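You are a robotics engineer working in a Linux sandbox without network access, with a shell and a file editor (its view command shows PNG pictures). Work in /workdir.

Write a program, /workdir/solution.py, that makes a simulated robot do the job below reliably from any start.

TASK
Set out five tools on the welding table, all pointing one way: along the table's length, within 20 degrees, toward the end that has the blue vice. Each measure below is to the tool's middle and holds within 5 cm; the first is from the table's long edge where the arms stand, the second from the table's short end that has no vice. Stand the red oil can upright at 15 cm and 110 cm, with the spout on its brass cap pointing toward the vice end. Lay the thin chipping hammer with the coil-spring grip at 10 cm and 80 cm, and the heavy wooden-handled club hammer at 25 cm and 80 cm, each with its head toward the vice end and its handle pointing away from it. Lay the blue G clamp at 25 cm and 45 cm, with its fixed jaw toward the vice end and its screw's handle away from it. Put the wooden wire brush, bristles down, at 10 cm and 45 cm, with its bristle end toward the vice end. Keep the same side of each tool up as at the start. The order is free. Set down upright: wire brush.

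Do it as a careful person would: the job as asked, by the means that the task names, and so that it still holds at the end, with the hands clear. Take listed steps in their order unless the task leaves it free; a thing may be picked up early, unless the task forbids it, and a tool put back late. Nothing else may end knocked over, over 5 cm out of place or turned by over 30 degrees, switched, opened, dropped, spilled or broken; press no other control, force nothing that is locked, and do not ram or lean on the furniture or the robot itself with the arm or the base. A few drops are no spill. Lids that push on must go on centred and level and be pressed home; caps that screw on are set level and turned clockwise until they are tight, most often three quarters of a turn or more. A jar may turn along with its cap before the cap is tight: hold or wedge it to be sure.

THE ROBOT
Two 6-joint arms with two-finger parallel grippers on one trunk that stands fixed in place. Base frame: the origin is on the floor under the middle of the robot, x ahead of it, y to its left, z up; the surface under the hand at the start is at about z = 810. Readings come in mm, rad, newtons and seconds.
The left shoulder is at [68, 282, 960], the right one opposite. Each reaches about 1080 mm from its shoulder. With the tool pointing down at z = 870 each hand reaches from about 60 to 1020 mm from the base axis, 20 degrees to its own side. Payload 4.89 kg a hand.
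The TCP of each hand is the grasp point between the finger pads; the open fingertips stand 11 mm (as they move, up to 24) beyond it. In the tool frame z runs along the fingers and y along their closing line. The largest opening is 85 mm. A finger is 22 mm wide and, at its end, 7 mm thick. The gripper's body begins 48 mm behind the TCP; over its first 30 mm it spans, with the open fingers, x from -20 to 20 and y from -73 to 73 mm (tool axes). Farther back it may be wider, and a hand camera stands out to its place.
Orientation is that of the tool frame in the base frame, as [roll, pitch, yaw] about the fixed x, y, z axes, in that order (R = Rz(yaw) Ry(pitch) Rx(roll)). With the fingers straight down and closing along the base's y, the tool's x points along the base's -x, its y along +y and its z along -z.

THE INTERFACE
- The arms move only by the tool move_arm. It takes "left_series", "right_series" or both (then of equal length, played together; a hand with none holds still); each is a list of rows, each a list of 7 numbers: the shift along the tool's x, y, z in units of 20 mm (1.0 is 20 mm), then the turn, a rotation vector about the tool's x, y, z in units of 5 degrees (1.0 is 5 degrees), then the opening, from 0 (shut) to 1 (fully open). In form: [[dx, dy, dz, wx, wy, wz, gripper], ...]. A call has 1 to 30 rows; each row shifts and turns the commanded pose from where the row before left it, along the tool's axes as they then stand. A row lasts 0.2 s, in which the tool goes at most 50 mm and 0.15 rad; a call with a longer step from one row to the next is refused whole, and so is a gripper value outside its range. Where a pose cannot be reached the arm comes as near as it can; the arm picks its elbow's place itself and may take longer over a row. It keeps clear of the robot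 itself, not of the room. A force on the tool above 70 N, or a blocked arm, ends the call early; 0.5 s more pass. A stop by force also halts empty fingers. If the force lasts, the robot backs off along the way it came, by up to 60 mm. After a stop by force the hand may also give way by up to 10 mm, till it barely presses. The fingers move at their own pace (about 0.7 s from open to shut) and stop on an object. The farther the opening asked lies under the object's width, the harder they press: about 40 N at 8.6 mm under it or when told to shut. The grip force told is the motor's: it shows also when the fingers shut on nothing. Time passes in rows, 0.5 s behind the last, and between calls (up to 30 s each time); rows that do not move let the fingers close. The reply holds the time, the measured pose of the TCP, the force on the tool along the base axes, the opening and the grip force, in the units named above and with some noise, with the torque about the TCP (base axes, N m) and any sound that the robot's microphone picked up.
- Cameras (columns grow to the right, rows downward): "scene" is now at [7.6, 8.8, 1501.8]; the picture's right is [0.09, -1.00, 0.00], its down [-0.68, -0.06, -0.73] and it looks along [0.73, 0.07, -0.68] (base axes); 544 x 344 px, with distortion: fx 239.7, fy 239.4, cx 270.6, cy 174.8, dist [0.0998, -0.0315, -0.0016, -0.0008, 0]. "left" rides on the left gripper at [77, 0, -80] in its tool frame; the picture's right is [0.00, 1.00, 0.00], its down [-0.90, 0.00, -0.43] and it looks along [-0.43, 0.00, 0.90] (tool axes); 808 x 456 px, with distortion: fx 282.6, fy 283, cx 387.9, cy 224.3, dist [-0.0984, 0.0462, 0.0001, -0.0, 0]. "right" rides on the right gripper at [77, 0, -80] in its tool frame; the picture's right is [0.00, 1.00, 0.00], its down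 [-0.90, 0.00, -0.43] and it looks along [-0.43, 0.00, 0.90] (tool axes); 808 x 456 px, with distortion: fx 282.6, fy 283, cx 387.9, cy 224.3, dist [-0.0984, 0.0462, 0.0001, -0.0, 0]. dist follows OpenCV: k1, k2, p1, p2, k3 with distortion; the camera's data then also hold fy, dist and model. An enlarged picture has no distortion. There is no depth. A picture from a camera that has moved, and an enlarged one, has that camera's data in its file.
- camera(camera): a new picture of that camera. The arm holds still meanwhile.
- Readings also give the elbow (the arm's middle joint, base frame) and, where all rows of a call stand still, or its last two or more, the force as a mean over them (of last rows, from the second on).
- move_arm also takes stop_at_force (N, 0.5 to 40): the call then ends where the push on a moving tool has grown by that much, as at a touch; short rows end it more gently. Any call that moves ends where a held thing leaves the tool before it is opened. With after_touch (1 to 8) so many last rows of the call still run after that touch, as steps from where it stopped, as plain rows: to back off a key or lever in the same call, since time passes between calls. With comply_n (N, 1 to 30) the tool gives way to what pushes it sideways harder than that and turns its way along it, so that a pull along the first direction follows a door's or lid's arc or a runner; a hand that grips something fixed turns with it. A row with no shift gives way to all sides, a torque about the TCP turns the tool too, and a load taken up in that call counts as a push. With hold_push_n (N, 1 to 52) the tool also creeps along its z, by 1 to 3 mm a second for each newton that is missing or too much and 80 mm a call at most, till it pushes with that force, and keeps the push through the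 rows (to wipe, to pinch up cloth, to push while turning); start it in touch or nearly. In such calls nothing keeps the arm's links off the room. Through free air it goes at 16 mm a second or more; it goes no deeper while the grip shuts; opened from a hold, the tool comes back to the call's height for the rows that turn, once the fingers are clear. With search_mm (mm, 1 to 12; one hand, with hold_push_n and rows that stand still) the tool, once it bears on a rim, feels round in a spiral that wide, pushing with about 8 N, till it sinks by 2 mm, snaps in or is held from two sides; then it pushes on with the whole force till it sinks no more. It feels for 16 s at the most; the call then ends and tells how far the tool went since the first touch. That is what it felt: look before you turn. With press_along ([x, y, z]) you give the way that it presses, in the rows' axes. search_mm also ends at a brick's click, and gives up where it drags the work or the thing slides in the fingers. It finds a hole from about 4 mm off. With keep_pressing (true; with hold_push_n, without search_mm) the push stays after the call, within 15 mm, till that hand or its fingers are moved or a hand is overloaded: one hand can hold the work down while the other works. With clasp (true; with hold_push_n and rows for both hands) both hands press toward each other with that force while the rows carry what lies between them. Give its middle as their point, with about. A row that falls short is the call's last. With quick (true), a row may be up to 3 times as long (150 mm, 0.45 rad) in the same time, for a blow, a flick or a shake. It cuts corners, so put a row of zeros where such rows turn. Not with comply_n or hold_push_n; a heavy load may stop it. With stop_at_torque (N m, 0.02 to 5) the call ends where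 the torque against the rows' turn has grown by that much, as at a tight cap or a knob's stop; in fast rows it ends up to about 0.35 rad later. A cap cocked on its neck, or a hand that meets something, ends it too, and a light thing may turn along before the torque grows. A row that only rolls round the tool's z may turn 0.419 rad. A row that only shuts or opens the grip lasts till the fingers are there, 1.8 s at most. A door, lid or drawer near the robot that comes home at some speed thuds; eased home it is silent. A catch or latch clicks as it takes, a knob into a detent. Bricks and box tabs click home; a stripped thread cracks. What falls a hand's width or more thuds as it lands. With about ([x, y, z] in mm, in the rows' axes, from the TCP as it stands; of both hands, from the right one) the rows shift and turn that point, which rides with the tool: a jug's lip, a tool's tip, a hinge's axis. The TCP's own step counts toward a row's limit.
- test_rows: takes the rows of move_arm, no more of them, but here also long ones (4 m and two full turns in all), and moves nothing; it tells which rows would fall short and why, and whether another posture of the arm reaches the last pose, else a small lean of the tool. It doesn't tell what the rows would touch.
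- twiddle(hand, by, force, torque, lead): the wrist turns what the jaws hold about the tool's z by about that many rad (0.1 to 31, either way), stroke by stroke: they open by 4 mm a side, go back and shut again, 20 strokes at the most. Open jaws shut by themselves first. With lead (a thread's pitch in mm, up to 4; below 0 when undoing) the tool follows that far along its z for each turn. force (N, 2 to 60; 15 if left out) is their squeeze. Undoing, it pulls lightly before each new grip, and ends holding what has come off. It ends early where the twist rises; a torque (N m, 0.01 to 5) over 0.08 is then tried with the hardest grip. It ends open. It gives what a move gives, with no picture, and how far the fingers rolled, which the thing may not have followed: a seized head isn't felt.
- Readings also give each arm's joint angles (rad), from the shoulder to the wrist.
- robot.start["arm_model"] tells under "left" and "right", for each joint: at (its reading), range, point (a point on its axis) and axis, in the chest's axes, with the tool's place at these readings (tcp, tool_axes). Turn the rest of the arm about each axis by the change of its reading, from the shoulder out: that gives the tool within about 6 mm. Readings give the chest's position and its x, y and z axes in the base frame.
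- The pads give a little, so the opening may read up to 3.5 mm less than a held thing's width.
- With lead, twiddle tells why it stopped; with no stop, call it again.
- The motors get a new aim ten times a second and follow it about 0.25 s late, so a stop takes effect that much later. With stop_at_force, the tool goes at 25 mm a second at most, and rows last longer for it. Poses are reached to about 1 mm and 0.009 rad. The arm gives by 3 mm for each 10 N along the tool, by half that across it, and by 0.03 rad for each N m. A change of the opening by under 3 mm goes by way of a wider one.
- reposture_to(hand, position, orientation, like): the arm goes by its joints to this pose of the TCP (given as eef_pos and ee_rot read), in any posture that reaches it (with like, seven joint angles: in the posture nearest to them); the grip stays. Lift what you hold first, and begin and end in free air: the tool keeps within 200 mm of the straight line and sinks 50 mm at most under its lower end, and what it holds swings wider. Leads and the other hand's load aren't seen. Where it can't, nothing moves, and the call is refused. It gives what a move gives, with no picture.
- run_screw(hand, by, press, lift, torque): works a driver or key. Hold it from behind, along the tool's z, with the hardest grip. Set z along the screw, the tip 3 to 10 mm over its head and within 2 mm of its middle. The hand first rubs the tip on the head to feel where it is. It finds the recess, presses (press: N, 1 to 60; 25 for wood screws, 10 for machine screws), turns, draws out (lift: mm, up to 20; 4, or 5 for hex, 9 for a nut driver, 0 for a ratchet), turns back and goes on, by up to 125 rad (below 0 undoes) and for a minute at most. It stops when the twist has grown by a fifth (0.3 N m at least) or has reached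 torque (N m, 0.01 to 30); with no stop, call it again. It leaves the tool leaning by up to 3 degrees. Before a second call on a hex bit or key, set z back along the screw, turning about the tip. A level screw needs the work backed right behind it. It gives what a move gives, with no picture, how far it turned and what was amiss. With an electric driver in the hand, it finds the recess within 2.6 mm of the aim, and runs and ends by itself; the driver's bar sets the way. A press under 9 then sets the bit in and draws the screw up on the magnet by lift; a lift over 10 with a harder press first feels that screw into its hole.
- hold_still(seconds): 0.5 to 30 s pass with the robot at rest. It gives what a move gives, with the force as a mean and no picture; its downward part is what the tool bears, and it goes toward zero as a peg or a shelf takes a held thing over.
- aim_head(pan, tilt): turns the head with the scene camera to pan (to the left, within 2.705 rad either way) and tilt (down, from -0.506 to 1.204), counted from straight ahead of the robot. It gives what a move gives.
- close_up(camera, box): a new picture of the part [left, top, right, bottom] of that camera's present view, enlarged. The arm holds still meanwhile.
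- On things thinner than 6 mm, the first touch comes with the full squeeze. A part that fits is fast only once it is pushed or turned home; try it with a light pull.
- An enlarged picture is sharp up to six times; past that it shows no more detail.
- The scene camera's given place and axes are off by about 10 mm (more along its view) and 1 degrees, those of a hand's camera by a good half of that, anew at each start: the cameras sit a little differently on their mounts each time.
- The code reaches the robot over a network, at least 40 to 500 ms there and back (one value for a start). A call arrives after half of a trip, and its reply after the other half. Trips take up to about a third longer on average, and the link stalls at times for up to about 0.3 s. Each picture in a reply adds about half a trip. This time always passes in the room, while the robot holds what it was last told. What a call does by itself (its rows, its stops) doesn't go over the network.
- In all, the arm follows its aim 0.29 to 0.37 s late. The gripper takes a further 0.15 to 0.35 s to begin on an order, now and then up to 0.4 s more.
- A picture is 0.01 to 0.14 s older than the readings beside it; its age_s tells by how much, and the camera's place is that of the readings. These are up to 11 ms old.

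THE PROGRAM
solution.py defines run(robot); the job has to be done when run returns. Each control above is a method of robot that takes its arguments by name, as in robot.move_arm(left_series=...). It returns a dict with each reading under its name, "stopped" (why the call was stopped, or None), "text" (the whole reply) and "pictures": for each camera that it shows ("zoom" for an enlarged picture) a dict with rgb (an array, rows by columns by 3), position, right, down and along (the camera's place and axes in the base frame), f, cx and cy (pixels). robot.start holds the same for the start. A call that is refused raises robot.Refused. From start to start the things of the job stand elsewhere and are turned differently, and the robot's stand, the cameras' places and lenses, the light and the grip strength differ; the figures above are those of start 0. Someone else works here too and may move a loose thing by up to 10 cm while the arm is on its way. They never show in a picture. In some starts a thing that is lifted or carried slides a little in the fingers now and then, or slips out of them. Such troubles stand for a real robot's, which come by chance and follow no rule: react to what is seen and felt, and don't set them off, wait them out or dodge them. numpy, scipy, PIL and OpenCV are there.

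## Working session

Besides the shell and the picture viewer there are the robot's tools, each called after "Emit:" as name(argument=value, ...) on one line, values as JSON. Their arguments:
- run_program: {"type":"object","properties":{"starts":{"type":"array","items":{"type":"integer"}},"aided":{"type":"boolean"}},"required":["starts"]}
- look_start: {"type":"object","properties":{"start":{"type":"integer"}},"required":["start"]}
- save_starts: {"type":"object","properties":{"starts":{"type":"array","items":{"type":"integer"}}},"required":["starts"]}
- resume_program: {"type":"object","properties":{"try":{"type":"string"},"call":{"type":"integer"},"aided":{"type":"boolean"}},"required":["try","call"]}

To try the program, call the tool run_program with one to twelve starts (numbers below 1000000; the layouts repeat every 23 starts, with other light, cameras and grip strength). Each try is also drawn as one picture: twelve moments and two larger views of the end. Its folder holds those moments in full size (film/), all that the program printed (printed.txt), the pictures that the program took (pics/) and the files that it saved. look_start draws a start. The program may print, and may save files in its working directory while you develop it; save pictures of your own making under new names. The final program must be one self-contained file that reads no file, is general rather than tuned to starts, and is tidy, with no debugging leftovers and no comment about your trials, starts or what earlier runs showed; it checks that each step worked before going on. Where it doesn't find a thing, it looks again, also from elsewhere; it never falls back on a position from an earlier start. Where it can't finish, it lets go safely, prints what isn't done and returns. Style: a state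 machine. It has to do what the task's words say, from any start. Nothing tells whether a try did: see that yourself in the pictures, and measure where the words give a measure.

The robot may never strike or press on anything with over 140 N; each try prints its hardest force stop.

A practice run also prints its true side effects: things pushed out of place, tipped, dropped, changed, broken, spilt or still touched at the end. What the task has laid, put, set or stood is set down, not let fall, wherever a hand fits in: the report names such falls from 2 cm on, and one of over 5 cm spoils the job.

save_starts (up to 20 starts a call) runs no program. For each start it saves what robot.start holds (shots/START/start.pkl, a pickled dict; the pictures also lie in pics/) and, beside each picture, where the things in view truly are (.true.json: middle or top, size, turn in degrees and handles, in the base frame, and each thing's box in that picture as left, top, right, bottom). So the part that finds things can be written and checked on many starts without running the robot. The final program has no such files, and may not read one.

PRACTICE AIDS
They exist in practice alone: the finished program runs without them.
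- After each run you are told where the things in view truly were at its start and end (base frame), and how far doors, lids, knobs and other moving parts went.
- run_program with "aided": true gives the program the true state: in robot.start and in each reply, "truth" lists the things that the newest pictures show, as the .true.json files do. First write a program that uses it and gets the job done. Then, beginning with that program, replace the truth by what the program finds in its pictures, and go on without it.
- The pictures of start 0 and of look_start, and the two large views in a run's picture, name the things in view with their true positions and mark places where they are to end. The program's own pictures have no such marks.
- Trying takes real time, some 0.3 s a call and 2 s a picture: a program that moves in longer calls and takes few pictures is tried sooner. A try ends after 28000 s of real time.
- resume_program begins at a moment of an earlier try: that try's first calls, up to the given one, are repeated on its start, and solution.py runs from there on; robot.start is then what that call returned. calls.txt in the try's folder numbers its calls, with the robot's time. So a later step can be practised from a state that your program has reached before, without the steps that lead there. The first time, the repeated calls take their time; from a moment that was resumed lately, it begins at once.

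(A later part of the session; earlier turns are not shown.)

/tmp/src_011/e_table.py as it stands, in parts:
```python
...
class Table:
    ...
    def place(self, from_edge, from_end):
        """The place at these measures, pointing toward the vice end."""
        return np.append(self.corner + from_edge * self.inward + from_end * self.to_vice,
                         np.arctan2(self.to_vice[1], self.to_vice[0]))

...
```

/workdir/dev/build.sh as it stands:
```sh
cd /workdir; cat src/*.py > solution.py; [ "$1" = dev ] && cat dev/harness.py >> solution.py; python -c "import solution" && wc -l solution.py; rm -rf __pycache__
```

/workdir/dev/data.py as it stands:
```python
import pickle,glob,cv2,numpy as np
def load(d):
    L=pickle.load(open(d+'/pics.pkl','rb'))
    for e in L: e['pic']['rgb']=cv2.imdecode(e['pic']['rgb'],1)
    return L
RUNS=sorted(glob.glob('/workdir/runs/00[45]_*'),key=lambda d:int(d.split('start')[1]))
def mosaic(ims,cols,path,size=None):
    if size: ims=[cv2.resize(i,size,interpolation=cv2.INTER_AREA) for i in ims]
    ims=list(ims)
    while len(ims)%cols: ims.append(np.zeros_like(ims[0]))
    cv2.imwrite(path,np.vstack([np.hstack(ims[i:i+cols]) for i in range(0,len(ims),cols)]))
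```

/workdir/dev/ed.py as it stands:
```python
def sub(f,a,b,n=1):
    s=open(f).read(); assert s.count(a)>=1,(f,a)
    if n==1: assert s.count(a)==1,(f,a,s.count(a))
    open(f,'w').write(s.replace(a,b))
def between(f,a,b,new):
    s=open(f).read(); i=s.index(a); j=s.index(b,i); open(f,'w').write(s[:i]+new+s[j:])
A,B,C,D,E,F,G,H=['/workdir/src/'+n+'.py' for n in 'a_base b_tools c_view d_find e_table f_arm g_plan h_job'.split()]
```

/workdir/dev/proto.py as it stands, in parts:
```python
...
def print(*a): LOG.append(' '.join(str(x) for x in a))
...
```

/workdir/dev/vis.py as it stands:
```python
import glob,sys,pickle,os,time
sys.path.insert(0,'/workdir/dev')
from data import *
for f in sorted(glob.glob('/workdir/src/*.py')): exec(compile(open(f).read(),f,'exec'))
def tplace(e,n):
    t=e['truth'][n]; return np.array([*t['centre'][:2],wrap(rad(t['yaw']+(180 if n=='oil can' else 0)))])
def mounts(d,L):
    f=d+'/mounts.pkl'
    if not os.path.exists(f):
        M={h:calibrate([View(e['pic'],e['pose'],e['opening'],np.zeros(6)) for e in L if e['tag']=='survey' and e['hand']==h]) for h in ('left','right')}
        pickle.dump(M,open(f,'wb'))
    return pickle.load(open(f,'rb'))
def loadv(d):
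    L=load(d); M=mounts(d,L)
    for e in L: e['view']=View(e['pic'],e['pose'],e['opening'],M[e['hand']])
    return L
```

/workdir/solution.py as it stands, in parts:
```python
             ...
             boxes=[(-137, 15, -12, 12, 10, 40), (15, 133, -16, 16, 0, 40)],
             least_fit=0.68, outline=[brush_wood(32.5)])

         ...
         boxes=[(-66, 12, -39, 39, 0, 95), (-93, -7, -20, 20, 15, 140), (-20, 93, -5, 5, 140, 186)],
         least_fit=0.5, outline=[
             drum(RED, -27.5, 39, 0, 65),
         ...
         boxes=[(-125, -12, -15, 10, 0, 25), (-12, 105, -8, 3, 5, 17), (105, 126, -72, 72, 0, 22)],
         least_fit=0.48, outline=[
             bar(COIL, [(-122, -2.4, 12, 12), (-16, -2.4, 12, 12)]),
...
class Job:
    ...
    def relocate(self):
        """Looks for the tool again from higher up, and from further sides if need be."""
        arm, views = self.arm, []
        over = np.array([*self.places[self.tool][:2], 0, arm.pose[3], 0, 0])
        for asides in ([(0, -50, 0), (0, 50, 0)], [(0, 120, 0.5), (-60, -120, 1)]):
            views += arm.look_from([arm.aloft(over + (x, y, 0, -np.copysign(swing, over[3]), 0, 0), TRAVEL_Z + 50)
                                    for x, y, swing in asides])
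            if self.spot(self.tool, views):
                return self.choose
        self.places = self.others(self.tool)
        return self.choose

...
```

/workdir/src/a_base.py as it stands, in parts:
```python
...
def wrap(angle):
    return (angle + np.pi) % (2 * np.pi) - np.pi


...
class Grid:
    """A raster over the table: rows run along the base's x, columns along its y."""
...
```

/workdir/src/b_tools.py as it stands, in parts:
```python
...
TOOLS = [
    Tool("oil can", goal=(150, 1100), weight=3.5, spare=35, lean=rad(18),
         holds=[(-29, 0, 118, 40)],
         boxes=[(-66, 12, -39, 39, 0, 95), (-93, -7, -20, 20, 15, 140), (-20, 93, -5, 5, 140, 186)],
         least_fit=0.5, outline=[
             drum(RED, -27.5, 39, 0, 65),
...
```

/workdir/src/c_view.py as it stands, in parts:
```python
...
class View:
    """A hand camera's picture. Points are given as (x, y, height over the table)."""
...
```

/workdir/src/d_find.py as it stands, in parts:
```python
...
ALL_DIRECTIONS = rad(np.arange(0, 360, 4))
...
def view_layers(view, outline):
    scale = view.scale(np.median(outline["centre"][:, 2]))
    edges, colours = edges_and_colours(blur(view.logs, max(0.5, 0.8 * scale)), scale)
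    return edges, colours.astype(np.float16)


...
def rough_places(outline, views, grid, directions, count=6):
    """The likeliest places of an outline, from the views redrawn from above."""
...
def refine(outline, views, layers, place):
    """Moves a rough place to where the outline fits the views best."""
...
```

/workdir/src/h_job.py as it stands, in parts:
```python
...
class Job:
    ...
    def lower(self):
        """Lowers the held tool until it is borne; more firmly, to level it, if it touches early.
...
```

```bash
cd /workdir && cat > dev/t_junk.py <<'EOF'
import sys; sys.path.insert(0,'/workdir/dev')
from vis import *
for d in sorted(glob.glob('/workdir/runs/01[456]_*'))[int(sys.argv[1])::2]:
    L=pickle.load(open(d+'/pics.pkl','rb'))[:16]; M=pickle.load(open(d+'/mounts.pkl','rb')); views=[]
    for e in L:
        e['pic']['rgb']=cv2.imdecode(e['pic']['rgb'],1); views.append(View(e['pic'],e['pose'],e['opening'],M[e['hand']]))
    T=L[-1]['truth']; top=T['welding table']['centre'] if 'centre' in T['welding table'] else T['welding table']['top']
    grid=Grid([(top[0]-460,top[1]+960),(top[0]+320,top[1]-630)],3.5); out=[]
    for t in TOOLS[:2]:
        tp=tplace(L[-1],t.name.lower()); pl=rough_places(t.outline,views,grid,ALL_DIRECTIONS,12)
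        lay=[view_layers(v,t.outline) for v in views]; S=[refine(t.outline,views,lay,p) for p in pl]
        ok=[s for s in S if np.hypot(*(s.place-tp)[:2])<12 and abs(wrap(s.place[2]-tp[2]))<.15]
        near=[s for s in S if not any(s is o for o in ok) and np.hypot(*(s.place-tp)[:2])<90]; far=[s for s in S if np.hypot(*(s.place-tp)[:2])>=90]
        out.append('%s true %.2f near %.2f far %.2f'%(t.name[:4],*[max([s.fit for s in x if s.share>.6],default=0) for x in (ok,near,far)]))
    print(d[-7:],' | '.join(out),flush=True)
EOF
(timeout 560 python dev/t_junk.py 0 > /tmp/j0 2>&1 & timeout 560 python dev/t_junk.py 1 > /tmp/j1 2>&1; wait); cat /tmp/j0 /tmp/j1
```

```text
start23 oil  true 0.62 near 0.00 far 0.28 | chip true 0.57 near 0.39 far 0.31
start25 oil  true 0.57 near 0.00 far 0.38 | chip true 0.54 near 0.00 far 0.23
start27 oil  true 0.58 near 0.00 far 0.29 | chip true 0.58 near 0.00 far 0.33
start29 oil  true 0.61 near 0.00 far 0.23 | chip true 0.60 near 0.42 far 0.27
start31 oil  true 0.60 near 0.00 far 0.32 | chip true 0.56 near 0.39 far 0.32
start33 oil  true 0.60 near 0.00 far 0.30 | chip true 0.61 near 0.00 far 0.29
start35 oil  true 0.62 near 0.00 far 0.46 | chip true 0.60 near 0.00 far 0.29
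start37 oil  true 0.57 near 0.00 far 0.30 | chip true 0.61 near 0.40 far 0.31
start39 oil  true 0.63 near 0.00 far 0.33 | chip true 0.52 near 0.39 far 0.34
start41 oil  true 0.63 near 0.00 far 0.28 | chip true 0.59 near 0.00 far 0.32
start24 oil  true 0.53 near 0.00 far 0.30 | chip true 0.63 near 0.38 far 0.27
start26 oil  true 0.61 near 0.00 far 0.30 | chip true 0.56 near 0.00 far 0.35
start28 oil  true 0.58 near 0.00 far 0.30 | chip true 0.55 near 0.38 far 0.31
start30 oil  true 0.67 near 0.00 far 0.23 | chip true 0.59 near 0.38 far 0.34
start32 oil  true 0.65 near 0.00 far 0.46 | chip true 0.63 near 0.41 far 0.29
start34 oil  true 0.62 near 0.00 far 0.26 | chip true 0.57 near 0.41 far 0.33
start36 oil  true 0.60 near 0.00 far 0.26 | chip true 0.62 near 0.40 far 0.31
start38 oil  true 0.61 near 0.00 far 0.23 | chip true 0.60 near 0.36 far 0.35
start40 oil  true 0.58 near 0.00 far 0.29 | chip true 0.58 near 0.00 far 0.23
start42 oil  true 0.61 near 0.00 far 0.37 | chip true 0.58 near 0.00 far 0.33
```

```bash
cd /workdir && cat > /tmp/e.py <<'EOF'
import sys; sys.path.insert(0,'/workdir/dev')
from ed import *
sub(B,'least_fit=0.5, outline','least_fit=0.46, outline')
sub(B,'least_fit=0.48,','least_fit=0.44,')
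sub(B,'least_fit=0.68,','least_fit=0.62,')
sub(H,'([(0, -50, 0), (0, 50, 0)], [(0, 120, 0.5), (-60, -120, 1)])','([(20, -80, 0), (-90, 0, 0), (20, 80, 0)], [(0, 140, 0.5), (-60, -140, 1)])')
EOF
python /tmp/e.py; sh dev/build.sh; cp -r src /tmp/src_018; sed -n '/^class Job/,$p' solution.py | sed -n '95,330p'
```

```text
1200 solution.py
        return abs(shift[0]) > along or abs(shift[1]) > across or abs(wrap(after[2] - before[2])) > rad(9)

    def still_there(self):
        """Whether a new picture shows the tool where the fingers expect it, and nowhere else clearly better."""
        tool, place, view = self.tool, self.places[self.tool], self.arm.look()
        here = refine(tool.outline, [view], [view_layers(view, tool.outline)], place)
        best = self.sight(tool, [view], self.around(tool), place[2] + rad(np.arange(-24, 25, 4)))
        return here.fit > DOUBT and not (best.weight > here.weight + 0.1 and self.has_moved(place, best.place, 28, 10))

    # Handling the tool

    def other_arm(self, arm):
        return next(other for other in self.arms if other is not arm)

    def options(self, close, wide):
        """The ways to move the tool: cost, arm, grasp, and its start and end as the wrist turns."""
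        tool, place = self.tool, self.places[self.tool]
        for cost, grasp in grasps(tool):
            hand = grasp.underside(grasp.opening, tool.slide)
            cost += np.sqrt(close.overlap([place] if tool.roll else [place, self.target], hand).sum() / 10)
            cost += wide.lift(place, hand) / 50 + sum(grasp.likeness(failed) for failed in self.failed_grasps)
            first = wrap(place[2] + grasp.flip)
            last = MEETING_HEADING if tool.roll else wrap(self.target[2] + grasp.flip)
            for arm, heading in itertools.product(self.arms, (first, first - np.copysign(2 * np.pi, first))):
                stretch = max(np.linalg.norm(spot[:2] - arm.base) for spot in (place, self.target))
                rights_it = abs(wrap(tool.roll * np.cos(grasp.flip) - arm.mirror * abs(tool.roll))) < 0.1
                if abs(heading) < rad(215) and stretch < 1050 and rights_it:
                    yield (cost + stretch / 200 + 0.6 * abs(heading) + 0.5 * abs(last - heading), arm, grasp,
                           np.append(place[:2], heading - grasp.flip), np.append(self.target[:2], last - grasp.flip))

    def check_hold(self):
        if not self.arm.holds(self.grasp):
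            raise Setback(f"the fingers stand at {self.arm.opening:.0f} mm, not at its {self.grasp.width:.0f} mm")

    def follow(self, way):
        """Carries the tool through these poses, checking the hold after every few."""
        for first in range(-5, len(way), 6):
            stretch = way[max(first, 0):first + 6]
            self.arm.move(stretch, step=22, swing=0.1)
            self.check_hold()
            if not self.arm.is_at(stretch[-1]):
                raise Setback("the hand fell short of its aim")

    def bring(self):
        """Carries the tool from its place to above the target."""
        self.way = plan_way(self.grasp, self.places[self.tool], self.target, self.table, *self.obstacles(self.tool))
        self.follow(self.way)

    def lower(self):
        """Lowers the held tool until it is borne; more firmly, to level it, if it touches early.
        Returns how far the hand then is above the height at which it gripped."""
        place = self.grasp.place(self.arm.pose)
        for force in (max(2.5, 0.8 * self.tool.weight), self.tool.weight + 6):
            self.arm.feel_toward(self.grasp.pose(place, -12), force)
            height = self.arm.pose[2] - self.grasp.pose(place)[2]
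            if height < 6:
                break
        return height

    def let_go(self):
        """Opens the fingers and draws them up from the tool."""
        if self.arm.gripping:
            self.note(self.tool, self.grasp.place(self.arm.pose))
            self.arm.set_opening(self.grasp.opening)
        if self.tool.slide:
            self.arm.move([self.arm.pose - np.append(turn(self.places[self.tool], (5, 0, 0)), (0, 0, 0))])
        self.arm.move([raised(self.arm.pose, max(0, self.grasp.pose(np.zeros(3), HOVER)[2] - self.arm.pose[2]))], step=25)
        self.arm.set_opening(FULLY_OPEN)

    def put_down_here(self):
        """Sets down whatever the fingers still hold, and lets go."""
        if self.arm.pinches():
            self.lower()
        self.let_go()

    # The states

    def survey(self):
        """Looks at the table from many sides, each time from other places, and finds all that is on it."""
        self.tool = None
        aside = np.array([-20, 25 * (-1) ** self.surveys, -10, 0.1, 0, 0]) * self.surveys
        self.surveys += 1
        for arm in self.arms:
            arm.rest()
        views = []
        for arm in self.arms:
            seen = arm.look_from([pose + aside for pose in arm.lookouts])
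            arm.rest()
            if arm.mount_error is None:
                arm.mount_error = calibrate(seen)
            if arm.mount_error is not None:
                for view in seen:
                    view.correct(arm.mount_error)
                views += seen
        if all(arm.mount_error is not None for arm in self.arms):
            self.table = self.table or find_table(views)
        if not self.table:
            return self.survey if self.surveys < MOST_SURVEYS else None

        corners = [self.table.place(from_edge, from_end) for from_edge in (-60, 720) for from_end in (-40, 1550)]
        self.grid, self.places = Grid(corners, 2.5), {}
        for tool in TOOLS:
            self.spot(tool, views, Grid(corners, 3.5))
        for (tool, place), view in itertools.product(self.places.items(), views):
            for box in tool.boxes:
                view.blank(put(place, box_corners(box, 5)))
        on_table = self.table.measures(self.grid.point(*np.indices(self.grid.shape))).min(-1) > 20
        under_tools = Obstacles(self.grid, self.places, 10).heights
        self.other_things = measure_heights(views, self.grid) * on_table * ((under_tools == 0) | (under_tools > 100))
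        return self.choose

    def choose(self):
        """Picks a tool that has fallen over or whose goal is free, or else one to be put out of the way."""
        if len(self.places) < len(TOOLS) and self.surveys < MOST_SURVEYS:
            return self.survey
        waiting = [tool for tool in TOOLS + FALLEN
                   if tool in self.places and not self.in_place(tool) and self.tries[tool.name] < MOST_TRIES]
        waiting.sort(key=lambda tool: sum(failed.tool is tool for failed in self.failed_grasps))
        for tool in waiting:
            target = MEETING_POINT if tool.roll else self.free_goal(tool)
            if target is not None:
                self.tool, self.target = tool, target
                return self.plan
        for tool in waiting:
            if self.others_goals(tool, 15).lift(self.places[tool], tool.solid) > 0:
                self.tool, self.target = tool, self.spare_place(tool)
                return self.plan
        return None if self.reviewed else self.review

    def plan(self):
        """Picks the arm and the grasp: clear of other things, with little turning, and in reach all the way."""
        tool = self.tool
        self.tries[tool.name] += 1
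        self.reviewed = False
        obstacles = self.obstacles(tool)
        for _, arm, grasp, start, end in sorted(self.options(*obstacles), key=lambda option: option[0])[:60]:
            self.other_arm(arm).rest()
            way = plan_way(grasp, start, end, self.table, *obstacles)
            if arm.reaches([*arm.way_to(grasp.pose(start, LOW + 25, tool.slide)), grasp.pose(start),
                            *way[::5], grasp.pose(end), grasp.pose(end, HOVER)]):
                self.arm, self.grasp, self.places[tool], self.target = arm, grasp, start, end
                return self.approach
        print(f"{tool.name}: out of reach")
        self.tries[tool.name] = MOST_TRIES
        return self.choose

    def approach(self):
        """Goes over the tool and looks at it closely."""
        tool, planned = self.tool, self.places[self.tool]
        toward_middle = max(0, self.grasp.hold[0] - 50)
        way = self.arm.way_to(self.grasp.pose(planned, HOVER, toward_middle))
        if not self.arm.reaches(way):
            way = self.arm.way_to(self.grasp.pose(planned, LOW + 25, tool.slide))
        self.arm.move(way)
        if not self.spot(tool, [self.arm.look()]):
            raise Setback("not seen under the hand")
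        place = self.places[tool]
        place[2] = planned[2] + wrap(place[2] - planned[2])
        return self.choose if self.has_moved(planned, place, 15, 15) else self.descend

    def descend(self):
        """Lowers the open fingers round the tool, feeling for a touch and watching that it stays put."""
        tool, place = self.tool, self.places[self.tool]
        self.arm.move([np.append(self.grasp.pose(place, 0, tool.slide)[:2], self.arm.pose[2:])])
        self.arm.set_opening(self.grasp.opening)
        for lift in (LOW, 0):
            if self.arm.feel_toward(self.grasp.pose(place, lift, tool.slide), 6):
                return self.narrow
            if not self.still_there():
                raise Setback("no longer seen between the fingers")
        return self.grip

    def narrow(self):
        """After a touch on the way down: backs off, to try again with the fingers closer together."""
        self.arm.move([raised(self.arm.pose, 30)])
        narrower = [spare for spare in NARROW if spare < self.grasp.spare]
        if not narrower:
            self.failed_grasps.append(self.grasp)
            raise Setback("the hand met something on its way down")
        self.grasp = replace(self.grasp, spare=narrower[0])
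        return self.descend

    def grip(self):
        if self.tool.slide:
            self.arm.set_opening(min(self.grasp.opening, self.grasp.width + 10))
            self.arm.feel_toward(self.grasp.pose(self.places[self.tool]), 12)
        self.arm.close_on(self.grasp)
        if not self.arm.holds(self.grasp):
            self.failed_grasps.append(self.grasp)
        self.check_hold()
        return self.carry

    def carry(self):
        self.not_set_down.add(self.tool.name)
        self.bring()
        return self.hand_over if self.tool.roll else self.set_down

    def hand_over(self):
        """Rights a fallen tool: this hand rolls it half of the way, the other takes it and rolls it the rest."""
        taker, upright = self.other_arm(self.arm), ways_to_lie(self.tool)[0]
        grasp = Grasp(upright, upright.holds[0], self.grasp.flip, upright.spare + 10, 0, 0)
        roll = taker.mirror * abs(self.tool.roll) / 2
        self.follow([self.grasp.meeting_pose(0), self.grasp.meeting_pose(roll)])
        ready = grasp.meeting_pose(-roll, 160)
        taker.move([taker.aloft(fingers_down(ready)), ready])
        taker.set_opening(grasp.opening)
        taker.move([grasp.meeting_pose(-roll, 50)], step=22)
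        if not taker.feel_toward(grasp.meeting_pose(-roll), 4) and taker.is_at(grasp.meeting_pose(-roll)):
            taker.close_on(grasp)
        if taker.holds(grasp):
            self.arm, self.grasp, self.tool = taker, replace(grasp, spare=upright.spare), upright
        empty = self.other_arm(self.arm)
        empty.set_opening(empty.opening + 20)
        empty.back_off(160)
        empty.set_opening(FULLY_OPEN)
        empty.rest()

        self.follow([self.grasp.meeting_pose(0)])
        place = self.grasp.place(self.arm.pose)
        self.note(self.tool, place)
        goal = None if self.tool.roll else self.free_goal(self.tool)
        self.target = self.spare_place(self.tool) if goal is None else goal
        self.target[2] = place[2] + wrap(self.target[2] - place[2])
        if self.tool.roll:
            self.bring()
            raise Setback("the other hand did not get hold of it")
        return self.carry

    def set_down(self):
        """Lowers the tool onto the table and lets go; takes it back if something else is in the way."""
        height = self.lower()
        self.check_hold()
        if height < -9:
            raise Setback("no table felt under it")
        if height > 15:
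            print(f"{self.tool.name}: borne {height:.0f} mm above the table, so it is taken back")
```

```bash
cd /workdir && grep -n "truth\|open(\|pickle\|harness\|start [0-9]\|TODO" solution.py; md5sum solution.py
```

```text
5af80cbc4b8a1674066a67cbc5f555dc  solution.py
```

Emit:
run_program(starts=[20,21,22,146,277,508])

```text
start 20: the program ran to its end; ended at 397 s after 229 calls; force stops 0; side effects: none; picture: runs/018_start20/film.png
truly, at the start (base frame, mm): oil can middle [622.0, -357.0, 903.0], turned -169.0 degrees; welding table top [780.0, -250.0, 810.0], turned -90.0 degrees; chipping hammer middle [602.0, -185.0, 822.0], turned 172.0 degrees; club hammer middle [609.0, 64.0, 830.0], turned -152.0 degrees; g clamp middle [570.0, 382.0, 823.0], turned 164.0 degrees; wire brush middle [850.0, 200.0, 830.0], turned -115.0 degrees; stem beam clamp lever middle [810.0, -263.0, 918.0], turned to 0.0 degrees (shut 0.0, open 60.0); stem beam clamp arm middle [810.0, -325.0, 869.0], turned to 0.0 degrees (shut -2.0, open 82.0); spattered gas nozzle middle [702.0, -512.0, 827.0], turned -120.0 degrees; clamped stem beam middle [849.0, -340.0, 830.0], turned 0.0 degrees; cotton rag middle [530.0, 530.0, 813.0]; head beam clamp arm middle [985.0, -260.0, 869.0], turned to 0.0 degrees (shut -2.0, open 82.0); torch trigger middle [761.0, -657.0, 827.0], slid to -0.0 (shut 0.0, open 5.0); clamped head beam middle [970.0, -330.0, 830.0], turned -90.0 degrees
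truly, at the end (base frame, mm): oil can middle [531.0, -426.0, 903.0], turned 87.0 degrees; welding table top [780.0, -250.0, 810.0], turned -90.0 degrees; chipping hammer middle [474.0, -135.0, 822.0], turned -90.0 degrees; club hammer middle [632.0, -135.0, 830.0], turned -90.0 degrees; g clamp middle [630.0, 220.0, 823.0], turned -90.0 degrees; wire brush middle [465.0, 199.0, 830.0], turned -90.0 degrees; square offcut middle [500.0, -700.0, 830.0], turned -90.0 degrees; cotton rag middle [530.0, 530.0, 813.0]; square offcut middle [500.0, -800.0, 830.0], turned -90.0 degrees; spattered gas nozzle middle [702.0, -512.0, 827.0], turned -120.0 degrees; test plate middle [690.0, -750.0, 812.0], turned -86.0 degrees
truly, parts that move: stem beam clamp lever turns from 0 (shut) to 60 (open) degrees: 0 at the start, 0 to 0 on the way, 0 at the end; stem beam clamp arm turns from -2 (shut) to 82 (open) degrees: 0 at the start, 0 to 0 on the way, 0 at the end; head beam clamp arm turns from -2 (shut) to 82 (open) degrees: 0 at the start, 0 to 0 on the way, 0 at the end; torch trigger slides from 0 (shut) to 5 (open) mm: -0 at the start, -0 to -0 on the way, -0 at the end; head beam clamp lever turns from 0 (shut) to 60 (open) degrees: 0 at the start, 0 to 0 on the way, 0 at the end; square end beam clamp arm turns from -2 (shut) to 82 (open) degrees: 0 at the start, 0 to 0 on the way, 0 at the end; square end beam clamp lever turns from 0 (shut) to 60 (open) degrees: 0 at the start, 0 to 0 on the way, 0 at the end; earth clamp magnet switch turns from 0 (shut) to 90 (open) degrees: 0 at the start, 0 to 0 on the way, 0 at the end
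wire brush: no longer seen between the fingers
club hammer: the fingers stand at 0 mm, not at its 26 mm
club hammer: the fingers stand at 0 mm, not at its 26 mm
All five tools are set out.

start 21: the program ran to its end; ended at 299 s after 163 calls; force stops 0; side effects: none; picture: runs/018_start21/film.png
truly, at the start (base frame, mm): oil can middle [750.0, -380.0, 903.0], turned 30.0 degrees; welding table top [830.0, -200.0, 810.0], turned -90.0 degrees; chipping hammer middle [689.0, -126.0, 822.0], turned 170.0 degrees; club hammer middle [600.0, 75.0, 830.0], turned -178.0 degrees; g clamp middle [918.0, 577.0, 823.0], turned -100.0 degrees; wire brush middle [900.0, 250.0, 830.0], turned -115.0 degrees; square offcut middle [550.0, -650.0, 830.0], turned -90.0 degrees; square offcut middle [550.0, -750.0, 830.0], turned -90.0 degrees; cotton rag middle [580.0, 580.0, 813.0]; thick plate middle [550.0, -900.0, 815.0], turned -90.0 degrees; test plate middle [740.0, -700.0, 812.0], turned -86.0 degrees; spattered gas nozzle middle [752.0, -462.0, 827.0], turned -120.0 degrees; torch trigger middle [811.0, -607.0, 827.0], slid to -0.0 (shut 0.0, open 5.0)
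truly, at the end (base frame, mm): oil can middle [583.0, -385.0, 903.0], turned 90.0 degrees; welding table top [830.0, -200.0, 810.0], turned -90.0 degrees; chipping hammer middle [548.0, -92.0, 822.0], turned -90.0 degrees; club hammer middle [683.0, -85.0, 830.0], turned -90.0 degrees; g clamp middle [682.0, 267.0, 823.0], turned -90.0 degrees; wire brush middle [532.0, 268.0, 830.0], turned -90.0 degrees; square offcut middle [550.0, -650.0, 830.0], turned -90.0 degrees; square offcut middle [550.0, -750.0, 830.0], turned -90.0 degrees; cotton rag middle [580.0, 580.0, 813.0]
truly, parts that move: torch trigger slides from 0 (shut) to 5 (open) mm: -0 at the start, -0 to -0 on the way, -0 at the end; stem beam clamp lever turns from 0 (shut) to 60 (open) degrees: 0 at the start, 0 to 0 on the way, 0 at the end; stem beam clamp arm turns from -2 (shut) to 82 (open) degrees: 0 at the start, 0 to 0 on the way, 0 at the end; head beam clamp arm turns from -2 (shut) to 82 (open) degrees: 0 at the start, 0 to 0 on the way, 0 at the end; head beam clamp lever turns from 0 (shut) to 60 (open) degrees: 0 at the start, 0 to 0 on the way, 0 at the end; earth clamp magnet switch turns from 0 (shut) to 90 (open) degrees: 0 at the start, 0 to 0 on the way, 0 at the end; square end beam clamp arm turns from -2 (shut) to 82 (open) degrees: 0 at the start, 0 to 0 on the way, 0 at the end; square end beam clamp lever turns from 0 (shut) to 60 (open) degrees: 0 at the start, 0 to 0 on the way, 0 at the end
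All five tools are set out.

start 22: the program ran to its end; ended at 309 s after 161 calls; force stops 0; side effects: none; picture: runs/018_start22/film.png
truly, at the start (base frame, mm): oil can middle [679.0, -284.0, 903.0], turned 138.0 degrees; welding table top [830.0, -150.0, 810.0], turned -90.0 degrees; chipping hammer middle [808.0, -62.0, 822.0], turned 166.0 degrees; club hammer middle [732.0, 212.0, 830.0], turned -77.0 degrees; g clamp middle [862.0, 601.0, 823.0], turned 167.0 degrees; wire brush middle [946.0, 355.0, 830.0], turned 89.0 degrees; stem beam clamp lever middle [860.0, -163.0, 918.0], turned to 0.0 degrees (shut 0.0, open 60.0); cotton rag middle [580.0, 630.0, 813.0]; stem beam clamp arm middle [860.0, -225.0, 869.0], turned to 0.0 degrees (shut -2.0, open 82.0); spattered gas nozzle middle [752.0, -412.0, 827.0], turned -120.0 degrees; clamped stem beam middle [899.0, -240.0, 830.0], turned 0.0 degrees
truly, at the end (base frame, mm): oil can middle [581.0, -328.0, 903.0], turned 90.0 degrees; welding table top [830.0, -150.0, 810.0], turned -90.0 degrees; chipping hammer middle [532.0, -36.0, 822.0], turned -90.0 degrees; club hammer middle [682.0, -38.0, 830.0], turned -90.0 degrees; g clamp middle [681.0, 316.0, 823.0], turned -90.0 degrees; wire brush middle [532.0, 314.0, 830.0], turned -90.0 degrees; square offcut middle [550.0, -600.0, 830.0], turned -90.0 degrees; square offcut middle [550.0, -700.0, 830.0], turned -90.0 degrees; cotton rag middle [580.0, 630.0, 813.0]; thick plate middle [550.0, -850.0, 815.0], turned -90.0 degrees
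truly, parts that move: stem beam clamp lever turns from 0 (shut) to 60 (open) degrees: 0 at the start, 0 to 0 on the way, 0 at the end; stem beam clamp arm turns from -2 (shut) to 82 (open) degrees: 0 at the start, 0 to 0 on the way, 0 at the end; head beam clamp arm turns from -2 (shut) to 82 (open) degrees: 0 at the start, 0 to 0 on the way, 0 at the end; head beam clamp lever turns from 0 (shut) to 60 (open) degrees: 0 at the start, 0 to 0 on the way, 0 at the end; torch trigger slides from 0 (shut) to 5 (open) mm: -0 at the start, -0 to -0 on the way, -0 at the end; earth clamp magnet switch turns from 0 (shut) to 90 (open) degrees: 0 at the start, 0 to 0 on the way, 0 at the end; square end beam clamp arm turns from -2 (shut) to 82 (open) degrees: 0 at the start, 0 to 0 on the way, 0 at the end; square end beam clamp lever turns from 0 (shut) to 60 (open) degrees: 0 at the start, 0 to 0 on the way, 0 at the end
All five tools are set out.

start 146: the program ran to its end; ended at 426 s after 206 calls; force stops 0; side effects: none; picture: runs/018_start146/film.png
truly, at the start (base frame, mm): oil can middle [623.0, -333.0, 903.0], turned 32.0 degrees; welding table top [780.0, -250.0, 810.0], turned -90.0 degrees; chipping hammer middle [735.0, -118.0, 822.0], turned 0.0 degrees; club hammer middle [571.0, 157.0, 830.0], turned -13.0 degrees; g clamp middle [614.0, 407.0, 823.0], turned -2.0 degrees; wire brush middle [791.0, 347.0, 830.0], turned 85.0 degrees; stem beam clamp lever middle [810.0, -263.0, 918.0], turned to 0.0 degrees (shut 0.0, open 60.0); stem beam clamp arm middle [810.0, -325.0, 869.0], turned to 0.0 degrees (shut -2.0, open 82.0); clamped stem beam middle [849.0, -340.0, 830.0], turned 0.0 degrees; spattered gas nozzle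 middle [702.0, -512.0, 827.0], turned -120.0 degrees; spare gas nozzle middle [870.0, 20.0, 836.0], turned -90.0 degrees; cotton rag middle [530.0, 530.0, 813.0]; head beam clamp arm middle [985.0, -260.0, 869.0], turned to 0.0 degrees (shut -2.0, open 82.0); clamped head beam middle [970.0, -330.0, 830.0], turned -90.0 degrees; head beam clamp lever middle [1047.0, -260.0, 918.0], turned to 0.0 degrees (shut 0.0, open 60.0)
truly, at the end (base frame, mm): oil can middle [532.0, -436.0, 903.0], turned 89.0 degrees; welding table top [780.0, -250.0, 810.0], turned -90.0 degrees; chipping hammer middle [482.0, -136.0, 822.0], turned -90.0 degrees; club hammer middle [634.0, -136.0, 830.0], turned -91.0 degrees; g clamp middle [630.0, 219.0, 823.0], turned -90.0 degrees; wire brush middle [482.0, 213.0, 830.0], turned -90.0 degrees; square offcut middle [500.0, -700.0, 830.0], turned -90.0 degrees; cotton rag middle [530.0, 530.0, 813.0]; square offcut middle [500.0, -800.0, 830.0], turned -90.0 degrees; spattered gas nozzle middle [702.0, -512.0, 827.0], turned -120.0 degrees; test plate middle [690.0, -750.0, 812.0], turned -86.0 degrees
truly, parts that move: stem beam clamp lever turns from 0 (shut) to 60 (open) degrees: 0 at the start, 0 to 0 on the way, 0 at the end; stem beam clamp arm turns from -2 (shut) to 82 (open) degrees: 0 at the start, 0 to 0 on the way, 0 at the end; head beam clamp arm turns from -2 (shut) to 82 (open) degrees: 0 at the start, 0 to 0 on the way, 0 at the end; head beam clamp lever turns from 0 (shut) to 60 (open) degrees: 0 at the start, 0 to 0 on the way, 0 at the end; square end beam clamp arm turns from -2 (shut) to 82 (open) degrees: 0 at the start, 0 to 0 on the way, 0 at the end; square end beam clamp lever turns from 0 (shut) to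 60 (open) degrees: 0 at the start, 0 to 0 on the way, 0 at the end; earth clamp magnet switch turns from 0 (shut) to 90 (open) degrees: 0 at the start, 0 to 0 on the way, 0 at the end; torch trigger slides from 0 (shut) to 5 (open) mm: -0 at the start, -0 to -0 on the way, -0 at the end
club hammer: no longer seen between the fingers
club hammer: the fingers stand at 0 mm, not at its 26 mm
All five tools are set out.

start 277: the program ran to its end; ended at 379 s after 202 calls; force stops 0; side effects: none; picture: runs/018_start277/film.png
truly, at the start (base frame, mm): oil can middle [778.0, -323.0, 903.0], turned -6.0 degrees; welding table top [780.0, -150.0, 810.0], turned -90.0 degrees; chipping hammer middle [745.0, -58.0, 822.0], turned -159.0 degrees; club hammer middle [660.0, 130.0, 830.0], turned 0.0 degrees; g clamp middle [792.0, 678.0, 823.0], turned -172.0 degrees; wire brush middle [850.0, 300.0, 830.0], turned -115.0 degrees; stem beam clamp lever middle [810.0, -163.0, 918.0], turned to 0.0 degrees (shut 0.0, open 60.0); stem beam clamp arm middle [810.0, -225.0, 869.0], turned to 0.0 degrees (shut -2.0, open 82.0); cotton rag middle [530.0, 630.0, 813.0]; clamped stem beam middle [849.0, -240.0, 830.0], turned 0.0 degrees
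truly, at the end (base frame, mm): oil can middle [532.0, -331.0, 903.0], turned 90.0 degrees; welding table top [780.0, -150.0, 810.0], turned -90.0 degrees; chipping hammer middle [481.0, -32.0, 822.0], turned -90.0 degrees; club hammer middle [630.0, -34.0, 830.0], turned -90.0 degrees; g clamp middle [628.0, 321.0, 823.0], turned -90.0 degrees; wire brush middle [478.0, 320.0, 830.0], turned -90.0 degrees; square offcut middle [500.0, -600.0, 830.0], turned -90.0 degrees; square offcut middle [500.0, -700.0, 830.0], turned -90.0 degrees; cotton rag middle [530.0, 630.0, 813.0]; thick plate middle [500.0, -850.0, 815.0], turned -90.0 degrees; test plate middle [690.0, -650.0, 812.0], turned -86.0 degrees
truly, parts that move: stem beam clamp lever turns from 0 (shut) to 60 (open) degrees: 0 at the start, 0 to 0 on the way, 0 at the end; stem beam clamp arm turns from -2 (shut) to 82 (open) degrees: 0 at the start, 0 to 0 on the way, 0 at the end; head beam clamp arm turns from -2 (shut) to 82 (open) degrees: 0 at the start, 0 to 0 on the way, 0 at the end; head beam clamp lever turns from 0 (shut) to 60 (open) degrees: 0 at the start, 0 to 0 on the way, 0 at the end; earth clamp magnet switch turns from 0 (shut) to 90 (open) degrees: 0 at the start, 0 to 0 on the way, 0 at the end; torch trigger slides from 0 (shut) to 5 (open) mm: -0 at the start, -0 to -0 on the way, -0 at the end; square end beam clamp arm turns from -2 (shut) to 82 (open) degrees: 0 at the start, 0 to 0 on the way, 0 at the end; square end beam clamp lever turns from 0 (shut) to 60 (open) degrees: 0 at the start, 0 to 0 on the way, 0 at the end
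wire brush: no longer seen between the fingers
club hammer: stopped in row 7 (left hand): the held thing left the tool; the commanded pose is now the measured one
All five tools are set out.

start 508: the program ran to its end; ended at 308 s after 178 calls; force stops 0; side effects: none; picture: runs/018_start508/film.png
truly, at the start (base frame, mm): oil can middle [650.0, -360.0, 903.0], turned -147.0 degrees; welding table top [830.0, -250.0, 810.0], turned -90.0 degrees; chipping hammer middle [701.0, -147.0, 822.0], turned 161.0 degrees; club hammer middle [635.0, 91.0, 830.0], turned -24.0 degrees; g clamp middle [840.0, 462.0, 823.0], turned 150.0 degrees; wire brush middle [859.0, 207.0, 830.0], turned -74.0 degrees; stem beam clamp lever middle [860.0, -263.0, 918.0], turned to 0.0 degrees (shut 0.0, open 60.0); stem beam clamp arm middle [860.0, -325.0, 869.0], turned to 0.0 degrees (shut -2.0, open 82.0); clamped stem beam middle [899.0, -340.0, 830.0], turned 0.0 degrees; cotton rag middle [580.0, 530.0, 813.0]; spattered gas nozzle middle [752.0, -512.0, 827.0], turned -120.0 degrees; spare gas nozzle middle [920.0, 20.0, 836.0], turned -90.0 degrees; head beam clamp arm middle [1035.0, -260.0, 869.0], turned to 0.0 degrees (shut -2.0, open 82.0)
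truly, at the end (base frame, mm): oil can middle [582.0, -434.0, 903.0], turned 91.0 degrees; welding table top [830.0, -250.0, 810.0], turned -90.0 degrees; chipping hammer middle [532.0, -134.0, 822.0], turned -90.0 degrees; club hammer middle [681.0, -137.0, 830.0], turned -90.0 degrees; g clamp middle [682.0, 216.0, 823.0], turned -90.0 degrees; wire brush middle [532.0, 214.0, 830.0], turned -90.0 degrees; square offcut middle [550.0, -700.0, 830.0], turned -90.0 degrees; cotton rag middle [580.0, 530.0, 813.0]; square offcut middle [550.0, -800.0, 830.0], turned -90.0 degrees
truly, parts that move: stem beam clamp lever turns from 0 (shut) to 60 (open) degrees: 0 at the start, 0 to 0 on the way, 0 at the end; stem beam clamp arm turns from -2 (shut) to 82 (open) degrees: 0 at the start, 0 to 0 on the way, 0 at the end; head beam clamp arm turns from -2 (shut) to 82 (open) degrees: 0 at the start, 0 to 0 on the way, 0 at the end; head beam clamp lever turns from 0 (shut) to 60 (open) degrees: 0 at the start, 0 to 0 on the way, 0 at the end; torch trigger slides from 0 (shut) to 5 (open) mm: -0 at the start, -0 to -0 on the way, -0 at the end; earth clamp magnet switch turns from 0 (shut) to 90 (open) degrees: 0 at the start, 0 to 0 on the way, 0 at the end; square end beam clamp arm turns from -2 (shut) to 82 (open) degrees: 0 at the start, 0 to 0 on the way, 0 at the end; square end beam clamp lever turns from 0 (shut) to 60 (open) degrees: 0 at the start, 0 to 0 on the way, 0 at the end
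club hammer: no longer seen between the fingers
All five tools are set out.
```

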